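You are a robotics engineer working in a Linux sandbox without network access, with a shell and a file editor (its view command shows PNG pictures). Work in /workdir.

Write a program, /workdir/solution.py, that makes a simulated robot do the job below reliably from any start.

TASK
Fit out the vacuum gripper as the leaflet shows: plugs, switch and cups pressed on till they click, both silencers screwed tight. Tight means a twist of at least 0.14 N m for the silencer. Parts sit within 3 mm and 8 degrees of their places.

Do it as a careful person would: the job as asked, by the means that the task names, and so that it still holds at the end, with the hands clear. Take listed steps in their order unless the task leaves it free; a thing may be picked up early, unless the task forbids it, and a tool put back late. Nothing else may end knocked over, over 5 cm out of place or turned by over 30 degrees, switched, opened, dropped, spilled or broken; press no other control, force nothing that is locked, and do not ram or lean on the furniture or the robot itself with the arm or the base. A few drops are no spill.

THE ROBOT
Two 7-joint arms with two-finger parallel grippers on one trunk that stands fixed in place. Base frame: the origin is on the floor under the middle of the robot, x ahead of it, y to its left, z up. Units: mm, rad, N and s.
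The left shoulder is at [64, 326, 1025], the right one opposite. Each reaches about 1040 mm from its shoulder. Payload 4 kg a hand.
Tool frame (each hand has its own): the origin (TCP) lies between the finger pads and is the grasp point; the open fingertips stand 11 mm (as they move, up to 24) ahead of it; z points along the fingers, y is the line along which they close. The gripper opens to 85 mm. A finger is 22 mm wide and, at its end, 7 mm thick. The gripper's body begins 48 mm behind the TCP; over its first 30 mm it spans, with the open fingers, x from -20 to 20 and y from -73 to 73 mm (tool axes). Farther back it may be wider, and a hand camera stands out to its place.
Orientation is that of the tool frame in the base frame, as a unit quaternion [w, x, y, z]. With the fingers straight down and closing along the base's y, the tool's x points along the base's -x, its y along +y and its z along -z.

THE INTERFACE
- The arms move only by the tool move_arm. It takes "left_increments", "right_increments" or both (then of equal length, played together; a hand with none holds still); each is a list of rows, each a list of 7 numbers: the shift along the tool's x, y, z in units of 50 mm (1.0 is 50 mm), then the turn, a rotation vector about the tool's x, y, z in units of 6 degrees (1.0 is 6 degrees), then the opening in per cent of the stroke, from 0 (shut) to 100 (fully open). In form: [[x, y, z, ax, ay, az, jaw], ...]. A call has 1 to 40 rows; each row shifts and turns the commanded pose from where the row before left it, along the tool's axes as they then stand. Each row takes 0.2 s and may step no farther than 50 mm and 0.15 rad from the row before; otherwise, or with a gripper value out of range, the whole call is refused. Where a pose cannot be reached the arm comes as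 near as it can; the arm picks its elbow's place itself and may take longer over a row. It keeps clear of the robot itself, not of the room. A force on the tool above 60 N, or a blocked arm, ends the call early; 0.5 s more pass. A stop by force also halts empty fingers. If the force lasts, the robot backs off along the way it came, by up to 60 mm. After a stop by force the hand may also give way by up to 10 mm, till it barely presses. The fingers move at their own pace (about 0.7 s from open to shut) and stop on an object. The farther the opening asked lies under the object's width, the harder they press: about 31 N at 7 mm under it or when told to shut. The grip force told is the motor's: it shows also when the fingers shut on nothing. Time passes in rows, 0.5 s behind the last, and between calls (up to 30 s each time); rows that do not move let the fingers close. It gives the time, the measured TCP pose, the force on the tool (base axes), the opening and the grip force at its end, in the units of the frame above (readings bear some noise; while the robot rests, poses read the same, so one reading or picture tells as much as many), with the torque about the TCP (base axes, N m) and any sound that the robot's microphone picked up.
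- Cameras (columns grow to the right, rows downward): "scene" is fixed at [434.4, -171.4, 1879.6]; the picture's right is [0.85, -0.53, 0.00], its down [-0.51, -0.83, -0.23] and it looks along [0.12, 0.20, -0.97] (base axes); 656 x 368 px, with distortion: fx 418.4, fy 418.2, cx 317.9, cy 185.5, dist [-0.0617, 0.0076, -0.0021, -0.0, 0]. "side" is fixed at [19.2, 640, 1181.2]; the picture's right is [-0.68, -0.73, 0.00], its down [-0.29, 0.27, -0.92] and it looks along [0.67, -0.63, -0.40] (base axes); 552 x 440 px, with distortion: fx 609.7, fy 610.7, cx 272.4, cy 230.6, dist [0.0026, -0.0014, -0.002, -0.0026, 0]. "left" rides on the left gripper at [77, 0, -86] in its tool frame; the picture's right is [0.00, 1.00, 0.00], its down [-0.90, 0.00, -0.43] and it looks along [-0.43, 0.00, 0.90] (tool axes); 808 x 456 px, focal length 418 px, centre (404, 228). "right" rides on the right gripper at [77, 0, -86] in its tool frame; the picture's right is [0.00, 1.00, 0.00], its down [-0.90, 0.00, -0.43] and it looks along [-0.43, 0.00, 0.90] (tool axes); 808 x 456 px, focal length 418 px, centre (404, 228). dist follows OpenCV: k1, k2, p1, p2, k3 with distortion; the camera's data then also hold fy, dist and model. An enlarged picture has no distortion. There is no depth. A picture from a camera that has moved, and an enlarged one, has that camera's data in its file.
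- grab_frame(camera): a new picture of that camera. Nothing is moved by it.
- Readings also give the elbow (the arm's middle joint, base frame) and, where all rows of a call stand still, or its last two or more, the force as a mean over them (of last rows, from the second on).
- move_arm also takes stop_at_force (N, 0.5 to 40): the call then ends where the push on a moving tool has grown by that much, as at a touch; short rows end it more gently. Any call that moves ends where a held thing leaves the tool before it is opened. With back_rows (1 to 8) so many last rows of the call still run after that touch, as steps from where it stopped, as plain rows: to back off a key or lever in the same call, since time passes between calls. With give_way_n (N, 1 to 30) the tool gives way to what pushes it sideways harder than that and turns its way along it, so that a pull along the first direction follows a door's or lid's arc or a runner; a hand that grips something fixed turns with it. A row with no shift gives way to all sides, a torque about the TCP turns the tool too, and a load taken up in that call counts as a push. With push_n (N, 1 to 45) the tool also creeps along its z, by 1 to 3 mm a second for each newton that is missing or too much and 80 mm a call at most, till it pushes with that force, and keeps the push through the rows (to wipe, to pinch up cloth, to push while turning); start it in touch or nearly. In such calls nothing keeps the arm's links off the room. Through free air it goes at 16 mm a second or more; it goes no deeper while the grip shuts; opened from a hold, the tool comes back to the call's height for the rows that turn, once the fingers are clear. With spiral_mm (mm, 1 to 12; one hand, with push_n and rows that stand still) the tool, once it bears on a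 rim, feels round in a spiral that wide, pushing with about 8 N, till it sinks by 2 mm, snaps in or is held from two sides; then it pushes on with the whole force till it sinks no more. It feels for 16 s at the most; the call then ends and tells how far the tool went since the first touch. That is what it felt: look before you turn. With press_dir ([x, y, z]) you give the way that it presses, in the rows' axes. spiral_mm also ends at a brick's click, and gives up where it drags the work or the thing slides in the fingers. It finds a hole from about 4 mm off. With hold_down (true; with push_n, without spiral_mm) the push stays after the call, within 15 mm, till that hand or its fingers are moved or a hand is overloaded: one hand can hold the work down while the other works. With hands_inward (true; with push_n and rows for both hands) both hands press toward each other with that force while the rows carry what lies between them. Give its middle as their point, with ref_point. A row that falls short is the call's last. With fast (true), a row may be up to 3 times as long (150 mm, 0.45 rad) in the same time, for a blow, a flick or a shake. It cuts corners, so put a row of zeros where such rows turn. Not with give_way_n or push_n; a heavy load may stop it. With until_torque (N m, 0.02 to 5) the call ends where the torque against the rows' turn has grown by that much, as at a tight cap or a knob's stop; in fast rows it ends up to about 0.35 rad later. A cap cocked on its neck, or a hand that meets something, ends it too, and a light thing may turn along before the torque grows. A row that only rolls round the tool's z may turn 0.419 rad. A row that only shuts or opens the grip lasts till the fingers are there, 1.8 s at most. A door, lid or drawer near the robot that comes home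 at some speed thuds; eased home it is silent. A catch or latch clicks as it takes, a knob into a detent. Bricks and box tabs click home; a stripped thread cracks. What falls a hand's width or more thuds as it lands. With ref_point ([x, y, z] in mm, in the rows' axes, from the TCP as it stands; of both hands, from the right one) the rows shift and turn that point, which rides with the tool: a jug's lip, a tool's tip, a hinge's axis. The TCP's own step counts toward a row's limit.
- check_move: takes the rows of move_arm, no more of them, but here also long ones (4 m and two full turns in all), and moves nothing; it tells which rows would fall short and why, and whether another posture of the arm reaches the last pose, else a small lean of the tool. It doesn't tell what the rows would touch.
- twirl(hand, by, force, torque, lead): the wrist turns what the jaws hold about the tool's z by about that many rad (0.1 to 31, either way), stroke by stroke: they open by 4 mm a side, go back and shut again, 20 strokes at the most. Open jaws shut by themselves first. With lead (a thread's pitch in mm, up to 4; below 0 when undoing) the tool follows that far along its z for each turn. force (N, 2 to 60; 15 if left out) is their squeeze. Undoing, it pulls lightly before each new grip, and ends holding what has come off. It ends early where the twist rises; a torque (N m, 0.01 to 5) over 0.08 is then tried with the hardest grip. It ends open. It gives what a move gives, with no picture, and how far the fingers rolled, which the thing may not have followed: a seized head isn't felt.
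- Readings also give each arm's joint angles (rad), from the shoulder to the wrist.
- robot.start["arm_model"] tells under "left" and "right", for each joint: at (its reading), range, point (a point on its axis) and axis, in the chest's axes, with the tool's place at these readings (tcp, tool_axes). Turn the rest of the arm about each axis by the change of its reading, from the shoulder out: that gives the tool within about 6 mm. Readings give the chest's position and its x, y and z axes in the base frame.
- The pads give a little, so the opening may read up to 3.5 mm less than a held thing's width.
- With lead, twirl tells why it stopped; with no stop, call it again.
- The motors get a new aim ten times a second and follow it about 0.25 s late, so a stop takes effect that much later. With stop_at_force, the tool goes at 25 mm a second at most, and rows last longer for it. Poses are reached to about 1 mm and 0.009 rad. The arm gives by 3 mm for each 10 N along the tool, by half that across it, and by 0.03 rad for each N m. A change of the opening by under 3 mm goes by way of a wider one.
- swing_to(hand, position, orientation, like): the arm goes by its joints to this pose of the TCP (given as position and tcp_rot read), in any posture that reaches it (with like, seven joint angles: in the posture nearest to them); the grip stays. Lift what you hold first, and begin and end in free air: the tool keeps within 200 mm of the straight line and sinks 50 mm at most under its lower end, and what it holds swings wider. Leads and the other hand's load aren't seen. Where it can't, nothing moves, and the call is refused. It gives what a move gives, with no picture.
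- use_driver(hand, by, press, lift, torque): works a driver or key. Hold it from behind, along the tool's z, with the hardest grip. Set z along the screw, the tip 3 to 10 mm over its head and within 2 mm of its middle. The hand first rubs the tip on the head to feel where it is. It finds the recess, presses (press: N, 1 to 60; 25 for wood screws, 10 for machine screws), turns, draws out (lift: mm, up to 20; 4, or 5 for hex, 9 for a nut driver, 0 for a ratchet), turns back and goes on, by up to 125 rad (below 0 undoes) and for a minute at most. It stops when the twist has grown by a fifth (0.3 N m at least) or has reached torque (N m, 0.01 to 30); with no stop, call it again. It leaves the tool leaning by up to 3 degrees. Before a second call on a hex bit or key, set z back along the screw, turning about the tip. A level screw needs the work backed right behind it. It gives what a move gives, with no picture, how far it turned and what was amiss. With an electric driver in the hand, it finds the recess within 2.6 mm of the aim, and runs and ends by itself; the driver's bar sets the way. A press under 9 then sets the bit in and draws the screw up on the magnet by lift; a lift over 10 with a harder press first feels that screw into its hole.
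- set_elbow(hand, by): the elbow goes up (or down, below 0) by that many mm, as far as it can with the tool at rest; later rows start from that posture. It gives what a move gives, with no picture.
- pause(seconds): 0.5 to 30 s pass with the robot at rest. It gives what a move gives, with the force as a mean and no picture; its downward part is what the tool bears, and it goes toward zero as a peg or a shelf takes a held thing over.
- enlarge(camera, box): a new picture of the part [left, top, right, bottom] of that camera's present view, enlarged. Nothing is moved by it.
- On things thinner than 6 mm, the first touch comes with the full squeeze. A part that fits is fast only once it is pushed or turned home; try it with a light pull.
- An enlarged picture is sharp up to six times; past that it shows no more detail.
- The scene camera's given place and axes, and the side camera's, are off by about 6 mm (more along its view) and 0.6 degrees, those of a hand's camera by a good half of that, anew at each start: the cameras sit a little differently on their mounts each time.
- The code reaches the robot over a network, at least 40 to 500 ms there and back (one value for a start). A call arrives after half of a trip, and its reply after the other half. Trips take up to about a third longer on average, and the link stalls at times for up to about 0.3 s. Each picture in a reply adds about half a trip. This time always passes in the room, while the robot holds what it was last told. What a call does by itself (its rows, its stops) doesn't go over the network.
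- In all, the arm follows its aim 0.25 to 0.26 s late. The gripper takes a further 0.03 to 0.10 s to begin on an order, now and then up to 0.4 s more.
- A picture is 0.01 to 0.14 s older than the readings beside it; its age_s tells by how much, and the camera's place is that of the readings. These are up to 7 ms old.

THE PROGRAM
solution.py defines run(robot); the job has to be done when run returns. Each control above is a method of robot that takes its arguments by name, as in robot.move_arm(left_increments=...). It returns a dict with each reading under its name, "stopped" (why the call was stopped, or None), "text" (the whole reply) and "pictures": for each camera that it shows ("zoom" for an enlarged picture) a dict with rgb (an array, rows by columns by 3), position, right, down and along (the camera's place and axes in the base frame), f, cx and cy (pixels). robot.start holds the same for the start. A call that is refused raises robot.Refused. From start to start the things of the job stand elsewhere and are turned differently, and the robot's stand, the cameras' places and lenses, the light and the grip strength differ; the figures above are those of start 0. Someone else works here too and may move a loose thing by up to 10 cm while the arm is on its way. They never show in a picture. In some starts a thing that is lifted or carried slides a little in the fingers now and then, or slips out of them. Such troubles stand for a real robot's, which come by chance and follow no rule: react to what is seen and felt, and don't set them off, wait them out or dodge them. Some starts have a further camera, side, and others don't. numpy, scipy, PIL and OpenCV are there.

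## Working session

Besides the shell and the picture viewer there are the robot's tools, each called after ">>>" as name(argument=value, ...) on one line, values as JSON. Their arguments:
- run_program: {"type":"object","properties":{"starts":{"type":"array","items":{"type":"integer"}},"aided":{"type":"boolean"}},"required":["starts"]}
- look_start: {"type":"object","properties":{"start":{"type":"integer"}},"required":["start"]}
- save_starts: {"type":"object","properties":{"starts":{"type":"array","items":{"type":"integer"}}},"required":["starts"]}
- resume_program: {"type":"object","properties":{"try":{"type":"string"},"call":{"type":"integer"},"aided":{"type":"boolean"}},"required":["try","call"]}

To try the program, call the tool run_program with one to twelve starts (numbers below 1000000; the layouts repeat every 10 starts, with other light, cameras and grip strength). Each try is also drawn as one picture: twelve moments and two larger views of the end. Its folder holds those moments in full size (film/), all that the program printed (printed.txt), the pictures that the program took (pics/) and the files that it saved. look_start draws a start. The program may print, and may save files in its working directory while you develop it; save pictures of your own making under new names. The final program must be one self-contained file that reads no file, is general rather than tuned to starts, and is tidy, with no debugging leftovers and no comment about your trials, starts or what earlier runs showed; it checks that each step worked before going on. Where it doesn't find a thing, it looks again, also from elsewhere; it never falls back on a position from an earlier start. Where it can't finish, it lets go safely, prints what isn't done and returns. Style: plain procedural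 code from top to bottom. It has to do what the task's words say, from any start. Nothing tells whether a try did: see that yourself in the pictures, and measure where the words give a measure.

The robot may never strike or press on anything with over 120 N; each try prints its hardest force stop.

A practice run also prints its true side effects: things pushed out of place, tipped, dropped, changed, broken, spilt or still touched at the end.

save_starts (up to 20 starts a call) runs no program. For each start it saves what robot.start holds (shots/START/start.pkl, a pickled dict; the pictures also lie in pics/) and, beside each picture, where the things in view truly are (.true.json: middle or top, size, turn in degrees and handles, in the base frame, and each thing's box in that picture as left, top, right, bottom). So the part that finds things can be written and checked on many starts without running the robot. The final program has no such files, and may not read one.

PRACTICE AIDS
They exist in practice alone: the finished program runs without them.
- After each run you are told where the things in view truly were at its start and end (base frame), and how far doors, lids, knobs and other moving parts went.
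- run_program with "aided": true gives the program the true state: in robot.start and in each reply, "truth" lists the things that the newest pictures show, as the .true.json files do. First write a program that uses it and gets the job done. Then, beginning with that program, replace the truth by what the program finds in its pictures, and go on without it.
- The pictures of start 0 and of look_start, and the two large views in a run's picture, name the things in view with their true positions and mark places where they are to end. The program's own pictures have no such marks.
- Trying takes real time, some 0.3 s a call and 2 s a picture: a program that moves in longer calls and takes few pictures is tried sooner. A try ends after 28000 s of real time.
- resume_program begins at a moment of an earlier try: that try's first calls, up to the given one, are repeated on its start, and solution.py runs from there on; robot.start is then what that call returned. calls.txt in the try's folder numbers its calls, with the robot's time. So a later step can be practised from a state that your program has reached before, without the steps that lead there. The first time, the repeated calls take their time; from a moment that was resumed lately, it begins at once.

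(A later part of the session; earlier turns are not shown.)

```bash
cd /workdir; cat src/e_find.py src/f_things.py src/g_plan.py
```

```text
# ---------------------------------------------------------------- finding the body

def spot_body(view):
    """Rough place and turn of the body in a view given in the base frame, from its brass and black bosses."""
    scale = view["f"] / (view["c"][2] - PLATE_HEIGHT)
    logs = np.log(cv2.GaussianBlur(view["rgb"].astype(np.float32), (0, 0), 4 * scale) + 8)
    yellow = (logs[..., 0] + logs[..., 1]) / 2 - logs[..., 2] - np.abs(logs[..., 0] - logs[..., 1] - 0.15) / 2
    light = logs.mean(2)
    relief = yellow - cv2.GaussianBlur(yellow, (0, 0), 15 * scale)
    size = 2 * int(10 * scale) + 1
    rows, columns = np.nonzero((relief == cv2.dilate(relief, np.ones((size, size)))) & (relief > 0.05))
    order = np.argsort(-relief[rows, columns])[:40]
    brass, black = (np.array([(x, y, 0.67 * h) for x, y, _, h, _, c in BOSSES if c == colour]) for colour in ("brass", "black"))
    bare = np.array([(x, y, 0) for x, y in ((-75, 20), (-72, -25), (-15, 20), (-5, -10), (25, -15), (24, -48),
                                            (60, 10), (60, 45), (-55, -50), (-15, 52))])
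    turns = np.array([rot_z(a) for a in np.radians(np.arange(0, 360, 2))])
    best = (0.0, None, None)
    for seed in on_plane(view, np.c_[columns[order], rows[order]], PLATE_HEIGHT + brass[0, 2]):
        for at in seed + square_grid(4, 4):
            on_brass, on_black, on_bare = (project(view, (points - brass[0]) @ turns.transpose(0, 2, 1) + at)
                                           for points in (brass, black, bare))
            bare_yellow, bare_light = look_up(yellow, on_bare, np.nan), look_up(light, on_bare, np.nan)
            yellower = np.minimum(look_up(yellow, on_brass, np.nan) - np.median(bare_yellow, 1)[:, None], 0.5)
            darker = np.minimum(np.median(bare_light, 1)[:, None] - look_up(light, on_black, np.nan), 0.8)
            score = np.nan_to_num(2 * yellower.min(1) + darker.mean(1) + darker.min(1) - 4 * bare_yellow.std(1) - bare_light.std(1))
            k = score.argmax()
            if score[k] > best[0]:
                best = (score[k], at - turns[k] @ brass[0], turns[k])
    return best


def set_frame(hand, origin, axes):
    STATE["frame"][hand] = (origin, axes)
    STATE["aim"][hand] = tool_pose(hand)


def body_guesses():
    """Rough frames of the body: from the scene camera, then from the hands as they turn round."""
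    yield spot_body(make_view(STATE["robot"].start["pictures"]["scene"]))
    yield spot_body(make_view(call("grab_frame", camera="scene")["pictures"]["scene"]))
    for bearing, hand in itertools.product((0, 0.6, -0.6, 1.2), HANDS):
        bearing *= 1 if hand == "left" else -1
        set_frame(hand, np.zeros(3), np.eye(3))
        if swing(hand, shoulder(hand) + rot_z(bearing) @ [560, 0, 140], tool_axes(bearing, 0.55)):
            view = take_view(hand)
            swing(hand, *rest_pose(hand))
            yield spot_body(view)


def aim_camera(hands, target, eye, heading=None):
    """Bring a hand camera near to eye, looking at target. Gives the hand, or None.

    heading is the wanted turn of the picture about the line of sight, from the arm's easiest.
    """
    solids, balls, options = obstacles(), hand_balls(85), []
    for hand in hands:
        outward = unit((target - shoulder_in_cell(hand)) * [1, 1, 0])
        for back, roll in itertools.product(range(-120, 281, 40), np.radians(np.arange(-120, 121, 15))):
            at = eye - back * outward
            along = unit(target - at)
            right = unit(np.cross(along, rot_z(roll) @ outward))
            R = np.stack([right, np.cross(along, right), along], 1) @ CAMERA_AXES.T
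            p = at - R @ CAMERA_AT
            cost = strain(hand, p, R) + abs(back) / 40 + (hand != STATE["busy"]) * 1.5
            cost += 3 * abs(right[1]) if heading is None else 2 * abs(roll - heading)
            options.append((cost, hand, p, R))
    tries = 0
    for cost, hand, p, R in sorted(options, key=lambda option: option[0]):
        if np.isinf(cost) or tries == 3:
            break
        if clearance(hand, p, R, balls, solids) > 25:
            tries += 1
            if travel(hand, p, R):
                return hand
    return None


def fit_frame(hand, views, reaches):
    """Fit the body's frame, and how the camera sits on this hand, to that hand's views. True if they agree."""
    origin, axes = STATE["frame"][hand]

    def frame(x):
        return np.r_[origin[:2] + x[:2], PLATE_HEIGHT + x[2]], axes @ rot_z(x[3] / 1000)

    def arrange(x):
        for view in views:
            place_camera(view, frame(x), x[4:])
        return np.zeros(3), np.eye(3)

    x = np.r_[0, 0, origin[2] - PLATE_HEIGHT, 0, STATE["mount"][hand]]
    x, met = fit_edges(MODELS["body"]["shape"], views, arrange, [5, 5, 0.7, 20, 3, 3, 3, 5, 5, 5], reaches, x)
    if met > 0.5:
        STATE["mount"][hand] = x[4:]
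        set_frame(hand, *frame(x))
    for view in views:
        place_camera(view, STATE["frame"][hand], STATE["mount"][hand])
    return met > 0.5


def calibrate(hand):
    """Look at the body from several sides, and fit this hand's frame to it. Gives the views."""
    views = []
    for heading, eye in ((0, (0, -30, 270)), (0.8, (150, -60, 230)), (-0.8, (-150, -60, 230)), (-1.5, (0, -90, 200))):
        if not aim_camera([hand], np.zeros(3), np.array(eye, float), heading):
            continue
        views.append(take_view(hand))
        if len(views) == 1:
            (origin, axes), shifts = STATE["frame"][hand], square_grid(30, 1.5)
            trials = [(edge_scores(views[0], MODELS["body"]["shape"], np.zeros(3), R, shifts)[0], R) for R in map(rot_z, np.radians(np.arange(-6, 7)))]
            score, R = max(trials, key=lambda trial: trial[0].max())
            set_frame(hand, origin + axes @ shifts[score.argmax()], axes @ R)
        if not fit_frame(hand, views, (6, 4, 3, 2) if len(views) == 1 else (14, 10, 7, 5, 3, 2, 2)):
            return []
    return views if len(views) > 1 else []


def find_body():
    """Settle the cell frame for each hand that can work there. Gives the views taken."""
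    for score, origin, axes in body_guesses():
        if score < 1.2:
            continue
        views, STATE["hands"] = [], []
        for hand in HANDS:
            set_frame(hand, origin, axes)
        for hand in sorted(HANDS, key=lambda hand: np.linalg.norm(shoulder_in_cell(hand))):
            if STATE["hands"]:
                if np.linalg.norm(shoulder_in_cell(hand)) > 940:
                    break
                set_frame(hand, *STATE["frame"][STATE["hands"][0]])
            taken = calibrate(hand) or calibrate(hand)
            if not taken:
                break
            views += taken
            STATE["hands"].append(hand)
        if views:
            return views
        if STATE["busy"]:
            park(STATE["busy"])
    return []


# ---------------------------------------------------------------- finding the loose things

def new_thing(kind, p, R, score=1.0):
    return dict(kind=kind, p=p, R=R, score=score, mounted=False)


def middle_of(thing):
    return thing["p"] + thing["R"] @ MODELS[thing["kind"]]["middle"]


def loose_parts():
    return [thing for thing in STATE["things"] if thing["kind"] in PARTS and not thing["mounted"]]


def hiding_solids():
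    """What may hide a loose part: the higher furniture, the body with what is on it, the nests and the leaflet."""
    furniture = [block(*limits) for limits in FURNITURE if TABLE < limits[5] < 300]
    return furniture + MODELS["body"]["solids"] + solids_of([t for t in STATE["things"] if t["kind"] not in PARTS or t["mounted"]])


def ground(points):
    """The height of what lies under these points: the table, a nest or the body."""
    z = np.full(points.shape[:-1], TABLE)
    for nest in STATE["things"]:
        if nest["kind"] in NESTS:
            z[(np.abs((points - nest["p"]) @ nest["R"])[..., :2] < [57, 54.5]).all(-1)] = NEST_TOP
    z[(np.abs(points[..., :2]) < [124, 74]).all(-1)] = 0
    return z


def resting_ways(kind):
    """The ways in which a part can rest, upright first."""
    if kind == "switch":
        return [np.eye(3), rot_x(np.pi / 2), rot_x(-np.pi / 2), rot_y(np.pi / 2), rot_y(-np.pi / 2), rot_x(np.pi)]
    lying = rot_y(1.32 if kind == "cup" else np.pi / 2)
    return [np.eye(3), lying] + ([rot_x(np.pi)] if kind in ("plug", "silencer", "cup") else [])


def resting_place(kind, R, middle, level):
    """Where the foot of a part is, if it rests at that level with its middle over that point."""
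    model = MODELS[kind]
    return np.r_[(middle - R @ model["middle"])[:2], level - (model["points"] @ R[2]).min()]


def headings(kind, R, step=15):
    round_from_above = kind != "switch" and abs(R[2, 2]) > 0.9
    return [R] if round_from_above else [rot_z(a) @ R for a in np.radians(np.arange(0, 360, step))]


def backed(score, sight):
    """A score, lowered where less than two full views back it."""
    return score * np.sqrt(np.minimum(sight / 2, 1))


def merit(thing):
    """How well a find is borne out. Shiny pins show poorly, most parts stand upright, and a closer look may have failed there."""
    standing = thing["R"][2, 2] > 0.9
    failures = sum(other["kind"] == thing["kind"] and np.linalg.norm(middle_of(other) - middle_of(thing)) < 8 for other in STATE["missed"])
    return backed(thing["score"], thing["sight"]) + standing * (0.15 if thing["kind"] == "pin" else 0.06) - 0.08 * failures


def refined(thing, views, reaches=(4, 3, 2, 2), slack=3.0):
    """The thing with its pose fitted to the views."""
    kind, middle = thing["kind"], middle_of(thing)
    tilt = 0.02 if kind != "switch" and abs(thing["R"][2, 2]) < 0.9 else 1e-4

    def arrange(x):
        R = rot(x[3:]) @ thing["R"]
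        return middle + x[:3] - R @ MODELS[kind]["middle"], R

    turn = 0.1 if len(headings(kind, thing["R"])) > 1 or kind not in PARTS else 1e-4
    p, R = arrange(fit_edges(MODELS[kind]["shape"], views, arrange, [slack, slack, 0.01, tilt, tilt, turn], reaches)[0])
    score, sight = scores(kind, views, p, R)
    return dict(thing, p=p, R=R, score=score[0], sight=sight[0])


def stays(thing, views):
    """Whether nothing in these views speaks against a thing's known place."""
    score, sight = scores(thing["kind"], views, thing["p"], thing["R"], square_grid(4, 1))
    return sight.mean() < (0.7 if thing["kind"] in PARTS else 0.3) or score.max() > 0.35 * thing["score"]


def find_stand(kind, views, around, half, turns):
    """The leaflet or a nest, somewhere round its usual place on the table."""
    shifts, trials = square_grid(half, 4), []
    rough = [shrunk(view, 3) for view in best_views(views, np.array([*around, TABLE]), 4, shifts + [*around, TABLE])]
    for R in map(rot_z, np.radians(turns)):
        score, sight = scores(kind, rough, np.array([*around, TABLE]), R, shifts)
        score *= np.sqrt(sight)
        trials.append((score.max(), shifts[score.argmax()] + [*around, TABLE], R))
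    best = sorted(trials, key=lambda trial: -trial[0])[:3]
    found = [refined(refined(new_thing(kind, p, R), rough, (3, 2, 2), 10), views) for _, p, R in best]
    return max(found, key=lambda thing: thing["score"])


def table_grid(step):
    x0, x1, y0, y1 = TABLE_AREA
    x, y = np.meshgrid(np.arange(x0, x1, step), np.arange(y0, y1, step))
    return np.dstack([x, y, np.zeros_like(x)]).astype(float)


def peaks(values, least, size):
    """Rows and columns of the highest local peaks."""
    found = np.argwhere((values >= cv2.dilate(values, np.ones((size, size)))) & (values > least))
    return found[np.argsort(-values[tuple(found.T)])][:16]


def agreement(views, fields, points):
    """The mean of the fields at these points, over the views that show them."""
    total, sight = np.zeros(points.shape[:-1]), np.zeros(points.shape[:-1])
    for view, field in zip(views, fields):
        pixels = project(view, points)
        seen = look_up(view["cover"], pixels, 999.0) < points[..., 2] + 1
        total += seen * look_up(field, pixels)
        sight += seen
    return total / np.maximum(sight, 1)


def colour_seeds(kind, way, views):
    """Places where the views agree on the part's main colour, if it rests this way."""
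    model, colour, grid = MODELS[kind], PARTS[kind]["colour"], table_grid(2.5)
    heights = [(part["points"] @ way[2]).mean() for part in model["shape"] if part["colour"] == colour]
    grid[..., 2] = ground(grid) + heights[-1] - (model["points"] @ way[2]).min()
    agree = agreement(views, [colour_field(view, colour) for view in views], grid)
    return [grid[r, c] for r, c in peaks(cv2.GaussianBlur(agree, (0, 0), np.ptp(model["points"][:, 0]) / 9), 0.28, 9)]


def edge_seeds(kind, way, views):
    """Places where the views show the outline of a colourless part, if it rests this way."""
    grid, rough = table_grid(2.5), [shrunk(view, 1.5) for view in views]
    grid[..., 2] = ground(grid)
    core = grid + UP * (0.8 * np.ptp(MODELS[kind]["points"] @ way[2]))
    busy = agreement(rough, [cv2.GaussianBlur(np.linalg.norm(edge_field(view), axis=2), (0, 0), 2.5) for view in rough], core)
    best, solids = np.zeros(grid.shape[:2]), obstacles(*(thing for thing in STATE["things"] if thing["kind"] in NESTS))
    for r, c in itertools.product(*(range(0, size, 32) for size in best.shape)):
        cells = np.argwhere(busy[r:r + 32, c:c + 32] > 0.33) + [r, c]
        cells = tuple(cells[distances(grid[tuple(cells.T)] + 6 * UP, solids).min(0) > 3.5].T)
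        if len(cells[0]):
            tile = grid[cells]
            at, near = tile.mean(0), best_views(rough, tile.mean(0), 4, tile)
            for R in headings(kind, way, 20):
                if R[1, 2] > -1e-6:
                    score, sight = scores(kind, near, resting_place(kind, R, at, at[2]), R, tile - at)
                    best[cells] = np.maximum(best[cells], backed(score, sight))
    return [grid[r, c] for r, c in peaks(best, 0.25, 9)]


def best_views(views, at, count, points=None):
    """The nearest views that show something of these points."""
    points = at + square_grid(10, 10) + 12 * UP if points is None else points + 12 * UP
    return sorted((view for view in views if in_sight(view, points).mean() > 0.12), key=lambda view: np.linalg.norm(view["c"] - at))[:count]


def part_near(kind, way, views, at, half):
    """The best pose for a part that rests this way near a point."""
    views, trials = best_views(views, at, 5), []
    rough, shifts = [shrunk(view, max(1, view["f"] / np.linalg.norm(view["c"] - at) / 0.7)) for view in views[:3]], square_grid(half, 2)
    for R, level in itertools.product(headings(kind, way), np.unique(ground(at + square_grid(8, 8)))):
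        p = resting_place(kind, R, at, level)
        score = scores(kind, rough, p, R, shifts)[0] * (ground(at + shifts) == level)
        trials.append(new_thing(kind, p + shifts[score.argmax()], R, score.max()))
    trials.sort(key=lambda thing: -thing["score"])
    close = [thing for thing in trials[:4] if thing["score"] > trials[0]["score"] - 0.12]
    return max((refined(thing, views) for thing in close), key=lambda thing: thing["score"])


def clashes(thing):
    """Whether a part would claim room that is taken. It may stand in a nest's collar."""
    core = MODELS[thing["kind"]]["middle"] * np.linspace(0.3, 1.7, 5)[:, None]
    taken = [solid for solid in obstacles() if np.linalg.norm(solid[0] - thing["p"] - 6 * UP) > 2.5]
    return gap(np.c_[core @ thing["R"].T + thing["p"], np.full(5, 2.5)], taken) < 0


def missing(kind):
    return sum(step[0] == kind for step in STEPS) - sum(thing["kind"] == kind for thing in STATE["things"])


def find_parts(views):
    """Add the loose parts that these views show to the known things: clear upright ones first, then the rest."""
    views, found = [behind(view, hiding_solids()) for view in views], []

    def search(kinds, upright):
        clear = [behind(view, solids_of(loose_parts())) for view in views]
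        for kind in filter(missing, kinds):
            for way in resting_ways(kind)[:1] if upright else resting_ways(kind)[1:]:
                seeds = (edge_seeds if kind == "pin" else colour_seeds)(kind, way, clear)
                found.extend(part_near(kind, way, clear, seed, 8 if upright else 12) for seed in seeds)

    def accept(least):
        for thing in sorted(found, key=lambda thing: -merit(thing)):
            if merit(thing) > least and missing(thing["kind"]) and not clashes(thing):
                STATE["things"].append(thing)

    for kinds in (("cup", "plug", "cartridge", "switch"), ("silencer", "sleeve"), ("pin",)):
        for upright in (True, False):
            search(kinds, upright)
            accept(SURE)
    accept(0.33)
    return found


def find_things(views):
    """Forget where the loose things were, and find them in these views."""
    known = {thing["kind"]: thing for thing in STATE["things"]}
    STATE["things"] = [thing for thing in STATE["things"] if thing["mounted"]]
    clear = [behind(view, hiding_solids()) for view in views]
    for kind, (around, half, turns) in STANDS.items():
        thing = known.get(kind)
        if not (thing and thing["score"] > 0.55 and stays(thing, clear)):
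            thing = find_stand(kind, clear, around, half, turns)
        if thing["score"] > 0.3:
            STATE["things"].append(thing)
    return find_parts(views)


def survey(views, refit=False):
    """Look over the whole table and find the loose things; from further places if some are missing or doubtful."""
    views = list(views)
    for places in VIEWPOINTS:
        for eye, target in places:
            hand = aim_camera(STATE["hands"], np.array([*target, TABLE]), np.array(eye, float))
            if hand:
                views.append(take_view(hand))
        for hand in STATE["hands"] if refit else ():
            fit_frame(hand, [view for view in views if view["hand"] == hand], (4, 3, 2, 2))
        find_things(views)
        if not any(map(missing, PARTS)) and all(merit(thing) > SURE for thing in loose_parts()):
            break


# ---------------------------------------------------------------- planning grips

def grips(kind, crosswise=False):
    """Ways to hold a part, best first; crosswise ones only serve to turn it. hold is the part's pose in the tool frame."""
    low, high = PARTS[kind]["grip"]
    leans = (90, -90, 70, -70, 110, -110, 135, -135) if crosswise else (0, 10, -10, 20, -20, 30, -30, -34, 38, -38, 45, -45, 52)
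    found = []
    for quarter, lean in itertools.product(range(4 if kind == "switch" else 1), leans):
        width = 42 if quarter % 2 else PARTS[kind]["width"]
        R, tip = tool_axes(quarter * np.pi / 2, np.radians(lean)).T, fingertip(width)
        for aside, depth in itertools.product((0, -4, 4, -8, 8), (2, 4, 6, 9, 12, 15)):
            p = np.array([aside, 0, tip - depth]) - (high - 9) * R[:, 2]
            axis = p + np.outer(np.arange(low, high, 0.5), R[:, 2])
            contact = ((np.abs(axis[:, 0]) < 11) & (axis[:, 2] < tip)).sum() / 2
            if contact >= 8.5 and (kind != "cup" or depth >= 6):
                cost = abs(abs(lean) - 90) / 20 + 0.2 * max(0, 9 - depth) if crosswise else abs(lean) / (20 if lean > 0 else 14)
                cost += 0.15 * max(0, 21 - contact) + 0.012 * aside ** 2 + 0.3 * (quarter % 2)
                found.append(dict(cost=cost, family=(quarter, lean), hold=(p, R), width=width))
    return sorted(found, key=lambda grip: grip["cost"])


def tool_for(p, R, hold):
    """The tool's pose that puts a part, held so, at this pose."""
    axes = R @ hold[1].T
    return p - axes @ hold[0], axes


def easiest_turns(hand, kind, p, R, hold):
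    """The part's poses that look alike, with what they cost the arm, easiest first."""
    alike = [R] if kind == "switch" else [R @ rot_z(a) for a in np.radians(np.arange(0, 360, 15))]
    options = [(strain(hand, *tool_for(p, axes, hold)) + 10 * max(0, 0.65 + (axes @ hold[1][2])[2]), axes)
               for axes in alike if abs((axes @ hold[1][1])[2]) < 0.15 and (axes @ hold[1][2])[2] < -0.5]
    return sorted((option for option in options if np.isfinite(option[0])), key=lambda option: option[0])


def ways_out(hand, p, R, balls):
    """Ways from a pose up to cruising height, each a cost and a list of poses: straight up, slanting, or round the shoulder."""
    rise = max(CRUISE - moved_balls(balls, p, R)[:, 2].min(), 15)
    yield 0, [(p + rise * UP, R)]
    if -0.99 < R[2, 2] < -0.5 and p[2] < 0:
        for direction in (unit(UP - R[:, 2]), -R[:, 2]):
            yield 0.3, [(p + rise * direction / direction[2], R)]
        for via, aside in itertools.product((p - 50 * R[:, 2], p - 20 * R[:, 2]), (0, 0.25, -0.25)):
            raised = (rise + p[2] - via[2]) / np.linalg.norm((via - shoulder_in_cell(hand))[:2])
            yield 0.6, [(via, R), arm_places(hand, joints(hand, via, R) + [aside, -raised, 0, 0, 0, 0])[1:]]


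def room_along(hand, way, balls, load, solids):
    """The hand's least room on a way through these poses; 0 where it is too tight, for the hand or its load."""
    least, near = 99.0, solids[distances(way[0][0][None], solids)[:, 0] < 170]
    for (p, R), (end, end_axes), spare in zip(way, way[1:], (-1.5, 5)):
        if np.isinf(strain(hand, end, end_axes)):
            return 0.0
        for share in np.linspace(0, 1, 9) ** 1.6:
            at, axes = p + share * (end - p), rot(share * rotvec(end_axes @ R.T)) @ R
            least = min(least, clearance(hand, at, axes, balls, solids))
            if least < LEAST_ROOM or np.abs(end - p)[:2].max() > 1 and gap(moved_balls(load, at, axes), near) < spare:
                return 0.0
    return least


def best_access(hand, kind, p, turns, grip, solids, bound=np.inf):
    """The cheapest way for the hand to be at a part's place with this grip, and to get there and away."""
    best, load = None, load_balls(kind, grip["hold"])
    shut, opened = hand_balls(grip["width"]), {play: hand_balls(grip["width"] + play) for play in (12, 6)}
    for effort, axes in turns:
        if effort >= bound:
            break
        at, R = tool_for(p, axes, grip["hold"])
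        room_shut = min(clearance(hand, at, R, shut, solids), 5)
        if room_shut < LEAST_ROOM or effort + 0.5 * (5 - room_shut) >= bound:
            continue
        for play, balls in opened.items():
            if clearance(hand, at, R, balls, solids) < LEAST_ROOM:
                continue
            for cost, way in ways_out(hand, at, R, np.vstack([balls, load])):
                cost += effort + (play < 12) * 0.8
                if cost + 0.5 * (5 - room_shut) < bound:
                    room = room_along(hand, [(at, R)] + way, balls, load, solids)
                    cost += 0.5 * (5 - min(room, room_shut))
                    if room and cost < bound:
                        bound, best = cost, dict(cost=cost, p=at, R=R, way=way, opening=grip["width"] + play, part_axes=axes)
    return best


def plan_transfer(thing, goals, bound=np.inf, crosswise=False, ignored=()):
    """The cheapest hand and grip that take a part from where it is to one of the goals (place and axes)."""
    kind, solids, best, turns = thing["kind"], obstacles(thing, *ignored), None, {}
    for grip, hand in itertools.product(grips(kind, crosswise), STATE["hands"]):
        key = (hand, grip["family"])
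        if key not in turns:
            turns[key] = [easiest_turns(hand, kind, p, R, grip["hold"]) for p, R in [(thing["p"], thing["R"])] + goals]
        here, *there = turns[key]
        if not here or not any(there):
            continue
        cost = grip["cost"] + 0.7 * (hand != STATE["busy"])
        easiest = min(options[0][0] for options in there if options)
        pick = best_access(hand, kind, thing["p"], here, grip, solids, bound - cost - easiest - 0.1)
        for goal, options in zip(goals, there) if pick else ():
            place = best_access(hand, kind, goal[0], options, grip, solids, bound - cost - pick["cost"] - 0.1)
            if place:
                bound = cost + pick["cost"] + place["cost"]
                best = dict(cost=bound, thing=thing, hand=hand, grip=grip, pick=pick, goal=goal)
    return best


def free_spots(thing, distance, count):
    """Roomy places on the table, about that far from the shoulders, where a part can be set down; each with the arm's bearing."""
    points = np.array([(x, y, TABLE + 12) for x in range(-320, 421, 20) for y in range(-160, 141, 20)], float)
    room = distances(points, obstacles(thing)[1:]).min(0)
    shoulders = [shoulder_in_cell(hand) for hand in STATE["hands"]]
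    away = np.max([np.linalg.norm((points - at)[:, :2], axis=1) for at in shoulders], 0)
    cost = np.abs(away - distance) / 8 - np.minimum(room, 75) + np.abs(points[:, 0]) / 15
    cost += 99 * (np.linalg.norm((points - thing["p"])[:, :2], axis=1) < 90) + 99 * (room < 30)
    spots = []
    for point in points[np.argsort(cost)]:
        if len(spots) < count and all(np.linalg.norm(point - spot) > 80 for spot, _ in spots):
            outward = point - min(shoulders, key=lambda at: np.linalg.norm(at - point))
            spots.append((point, np.arctan2(outward[1], outward[0])))
    return spots


def upright_goals(thing):
    """Poses in which a part stands free on the table."""
    kind = thing["kind"]
    turns = np.radians(np.arange(0, 360, 45 if kind == "switch" else 360))
    return [(resting_place(kind, R, spot, TABLE), R) for spot, bearing in free_spots(thing, 560, 3) for R in map(rot_z, bearing + turns)]


def lying_goals(thing):
    """Poses in which a part lies on the table with its top toward the arm, so that a slanting grip can stand it up."""
    kind, onward = thing["kind"], upright_goals(thing)
    ways = [way for way in resting_ways(kind) if abs(way[2, 2]) < 0.9]
    for (spot, bearing), turn, way in itertools.product(free_spots(thing, 620, 10), (0, 0.6, -0.6), ways):
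        R = rot_z(bearing + turn + np.pi - np.arctan2(way[1, 2], way[0, 2])) @ way
        p = resting_place(kind, R, spot, TABLE)
        if plan_transfer(dict(thing, p=p, R=R), onward, 9, ignored=[thing]):
            yield p, R


def plan_staging(thing, ignored=()):
    """A plan to stand a part up in a free place, or else to lay it down so that it can be stood up."""
    plan = plan_transfer(thing, upright_goals(thing), ignored=ignored)
    if not plan and thing["R"][2, 2] < 0.9:
        for goal in itertools.islice(lying_goals(thing), 6):
            plan = plan_transfer(thing, [goal], crosswise=True, ignored=ignored)
            if plan:
                break
    return plan


def plan_step(kind, seat):
    """What to do next to get a part of this kind to its seat: take it there, restage it, or clear a neighbour away."""
    candidates = sorted((thing for thing in loose_parts() if thing["kind"] == kind), key=lambda thing: np.linalg.norm(thing["p"] - seat))
    best = None
    for thing in candidates:
        best = plan_transfer(thing, [(seat, np.eye(3))], best["cost"] - 1 if best else 13) or best
    if best:
        return dict(best, to_seat=True)
    for plan in filter(None, map(plan_staging, candidates)):
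        return dict(plan, to_seat=False)
    for thing in candidates:
        others = sorted((other for other in loose_parts() if other is not thing), key=lambda other: np.linalg.norm(other["p"] - thing["p"]))
        near = [other for other in others if np.linalg.norm(other["p"] - thing["p"]) < 120]
        if near and plan_staging(thing, near):
            for plan in filter(None, map(plan_staging, near)):
                return dict(plan, to_seat=False)
    return None


def plan_strokes(thing):
    """The hand, grip and range of turns (from the first, clockwise) for screwing a silencer down."""
    solids, best, step = obstacles(thing), None, np.radians(10)
    for grip, hand in itertools.product(grips("silencer"), STATE["hands"]):
        if abs((grip["hold"][0] + 35 * grip["hold"][1][:, 2])[0]) > 1 or best and grip["cost"] > best["cost"]:
            continue
        balls = np.vstack([hand_balls(grip["width"]), hand_balls(grip["width"] + 10)])
        poses = [tool_for(thing["p"] - 2 * UP, rot_z(-k * step), grip["hold"]) for k in range(36)]
        efforts = np.array([strain(hand, p, R) + (0 if clearance(hand, p, R, balls, solids) > 3 else np.inf) for p, R in poses])
        for first, count in itertools.product(range(36), range(5, 23, 2)):
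            cost = grip["cost"] + 0.5 * efforts.take(range(first - 1, first + count + 2), mode="wrap").max() + 25 / count
            cost += 0.7 * (hand != STATE["busy"])
            if cost < (best["cost"] if best else np.inf):
                way = next(ways_out(hand, *poses[first], balls))[1]
                if room_along(hand, [poses[first]] + way, balls, balls[:0], solids):
                    best = dict(cost=cost, hand=hand, grip=grip, first=-first * step, sweep=count * step, way=way)
    return best
```

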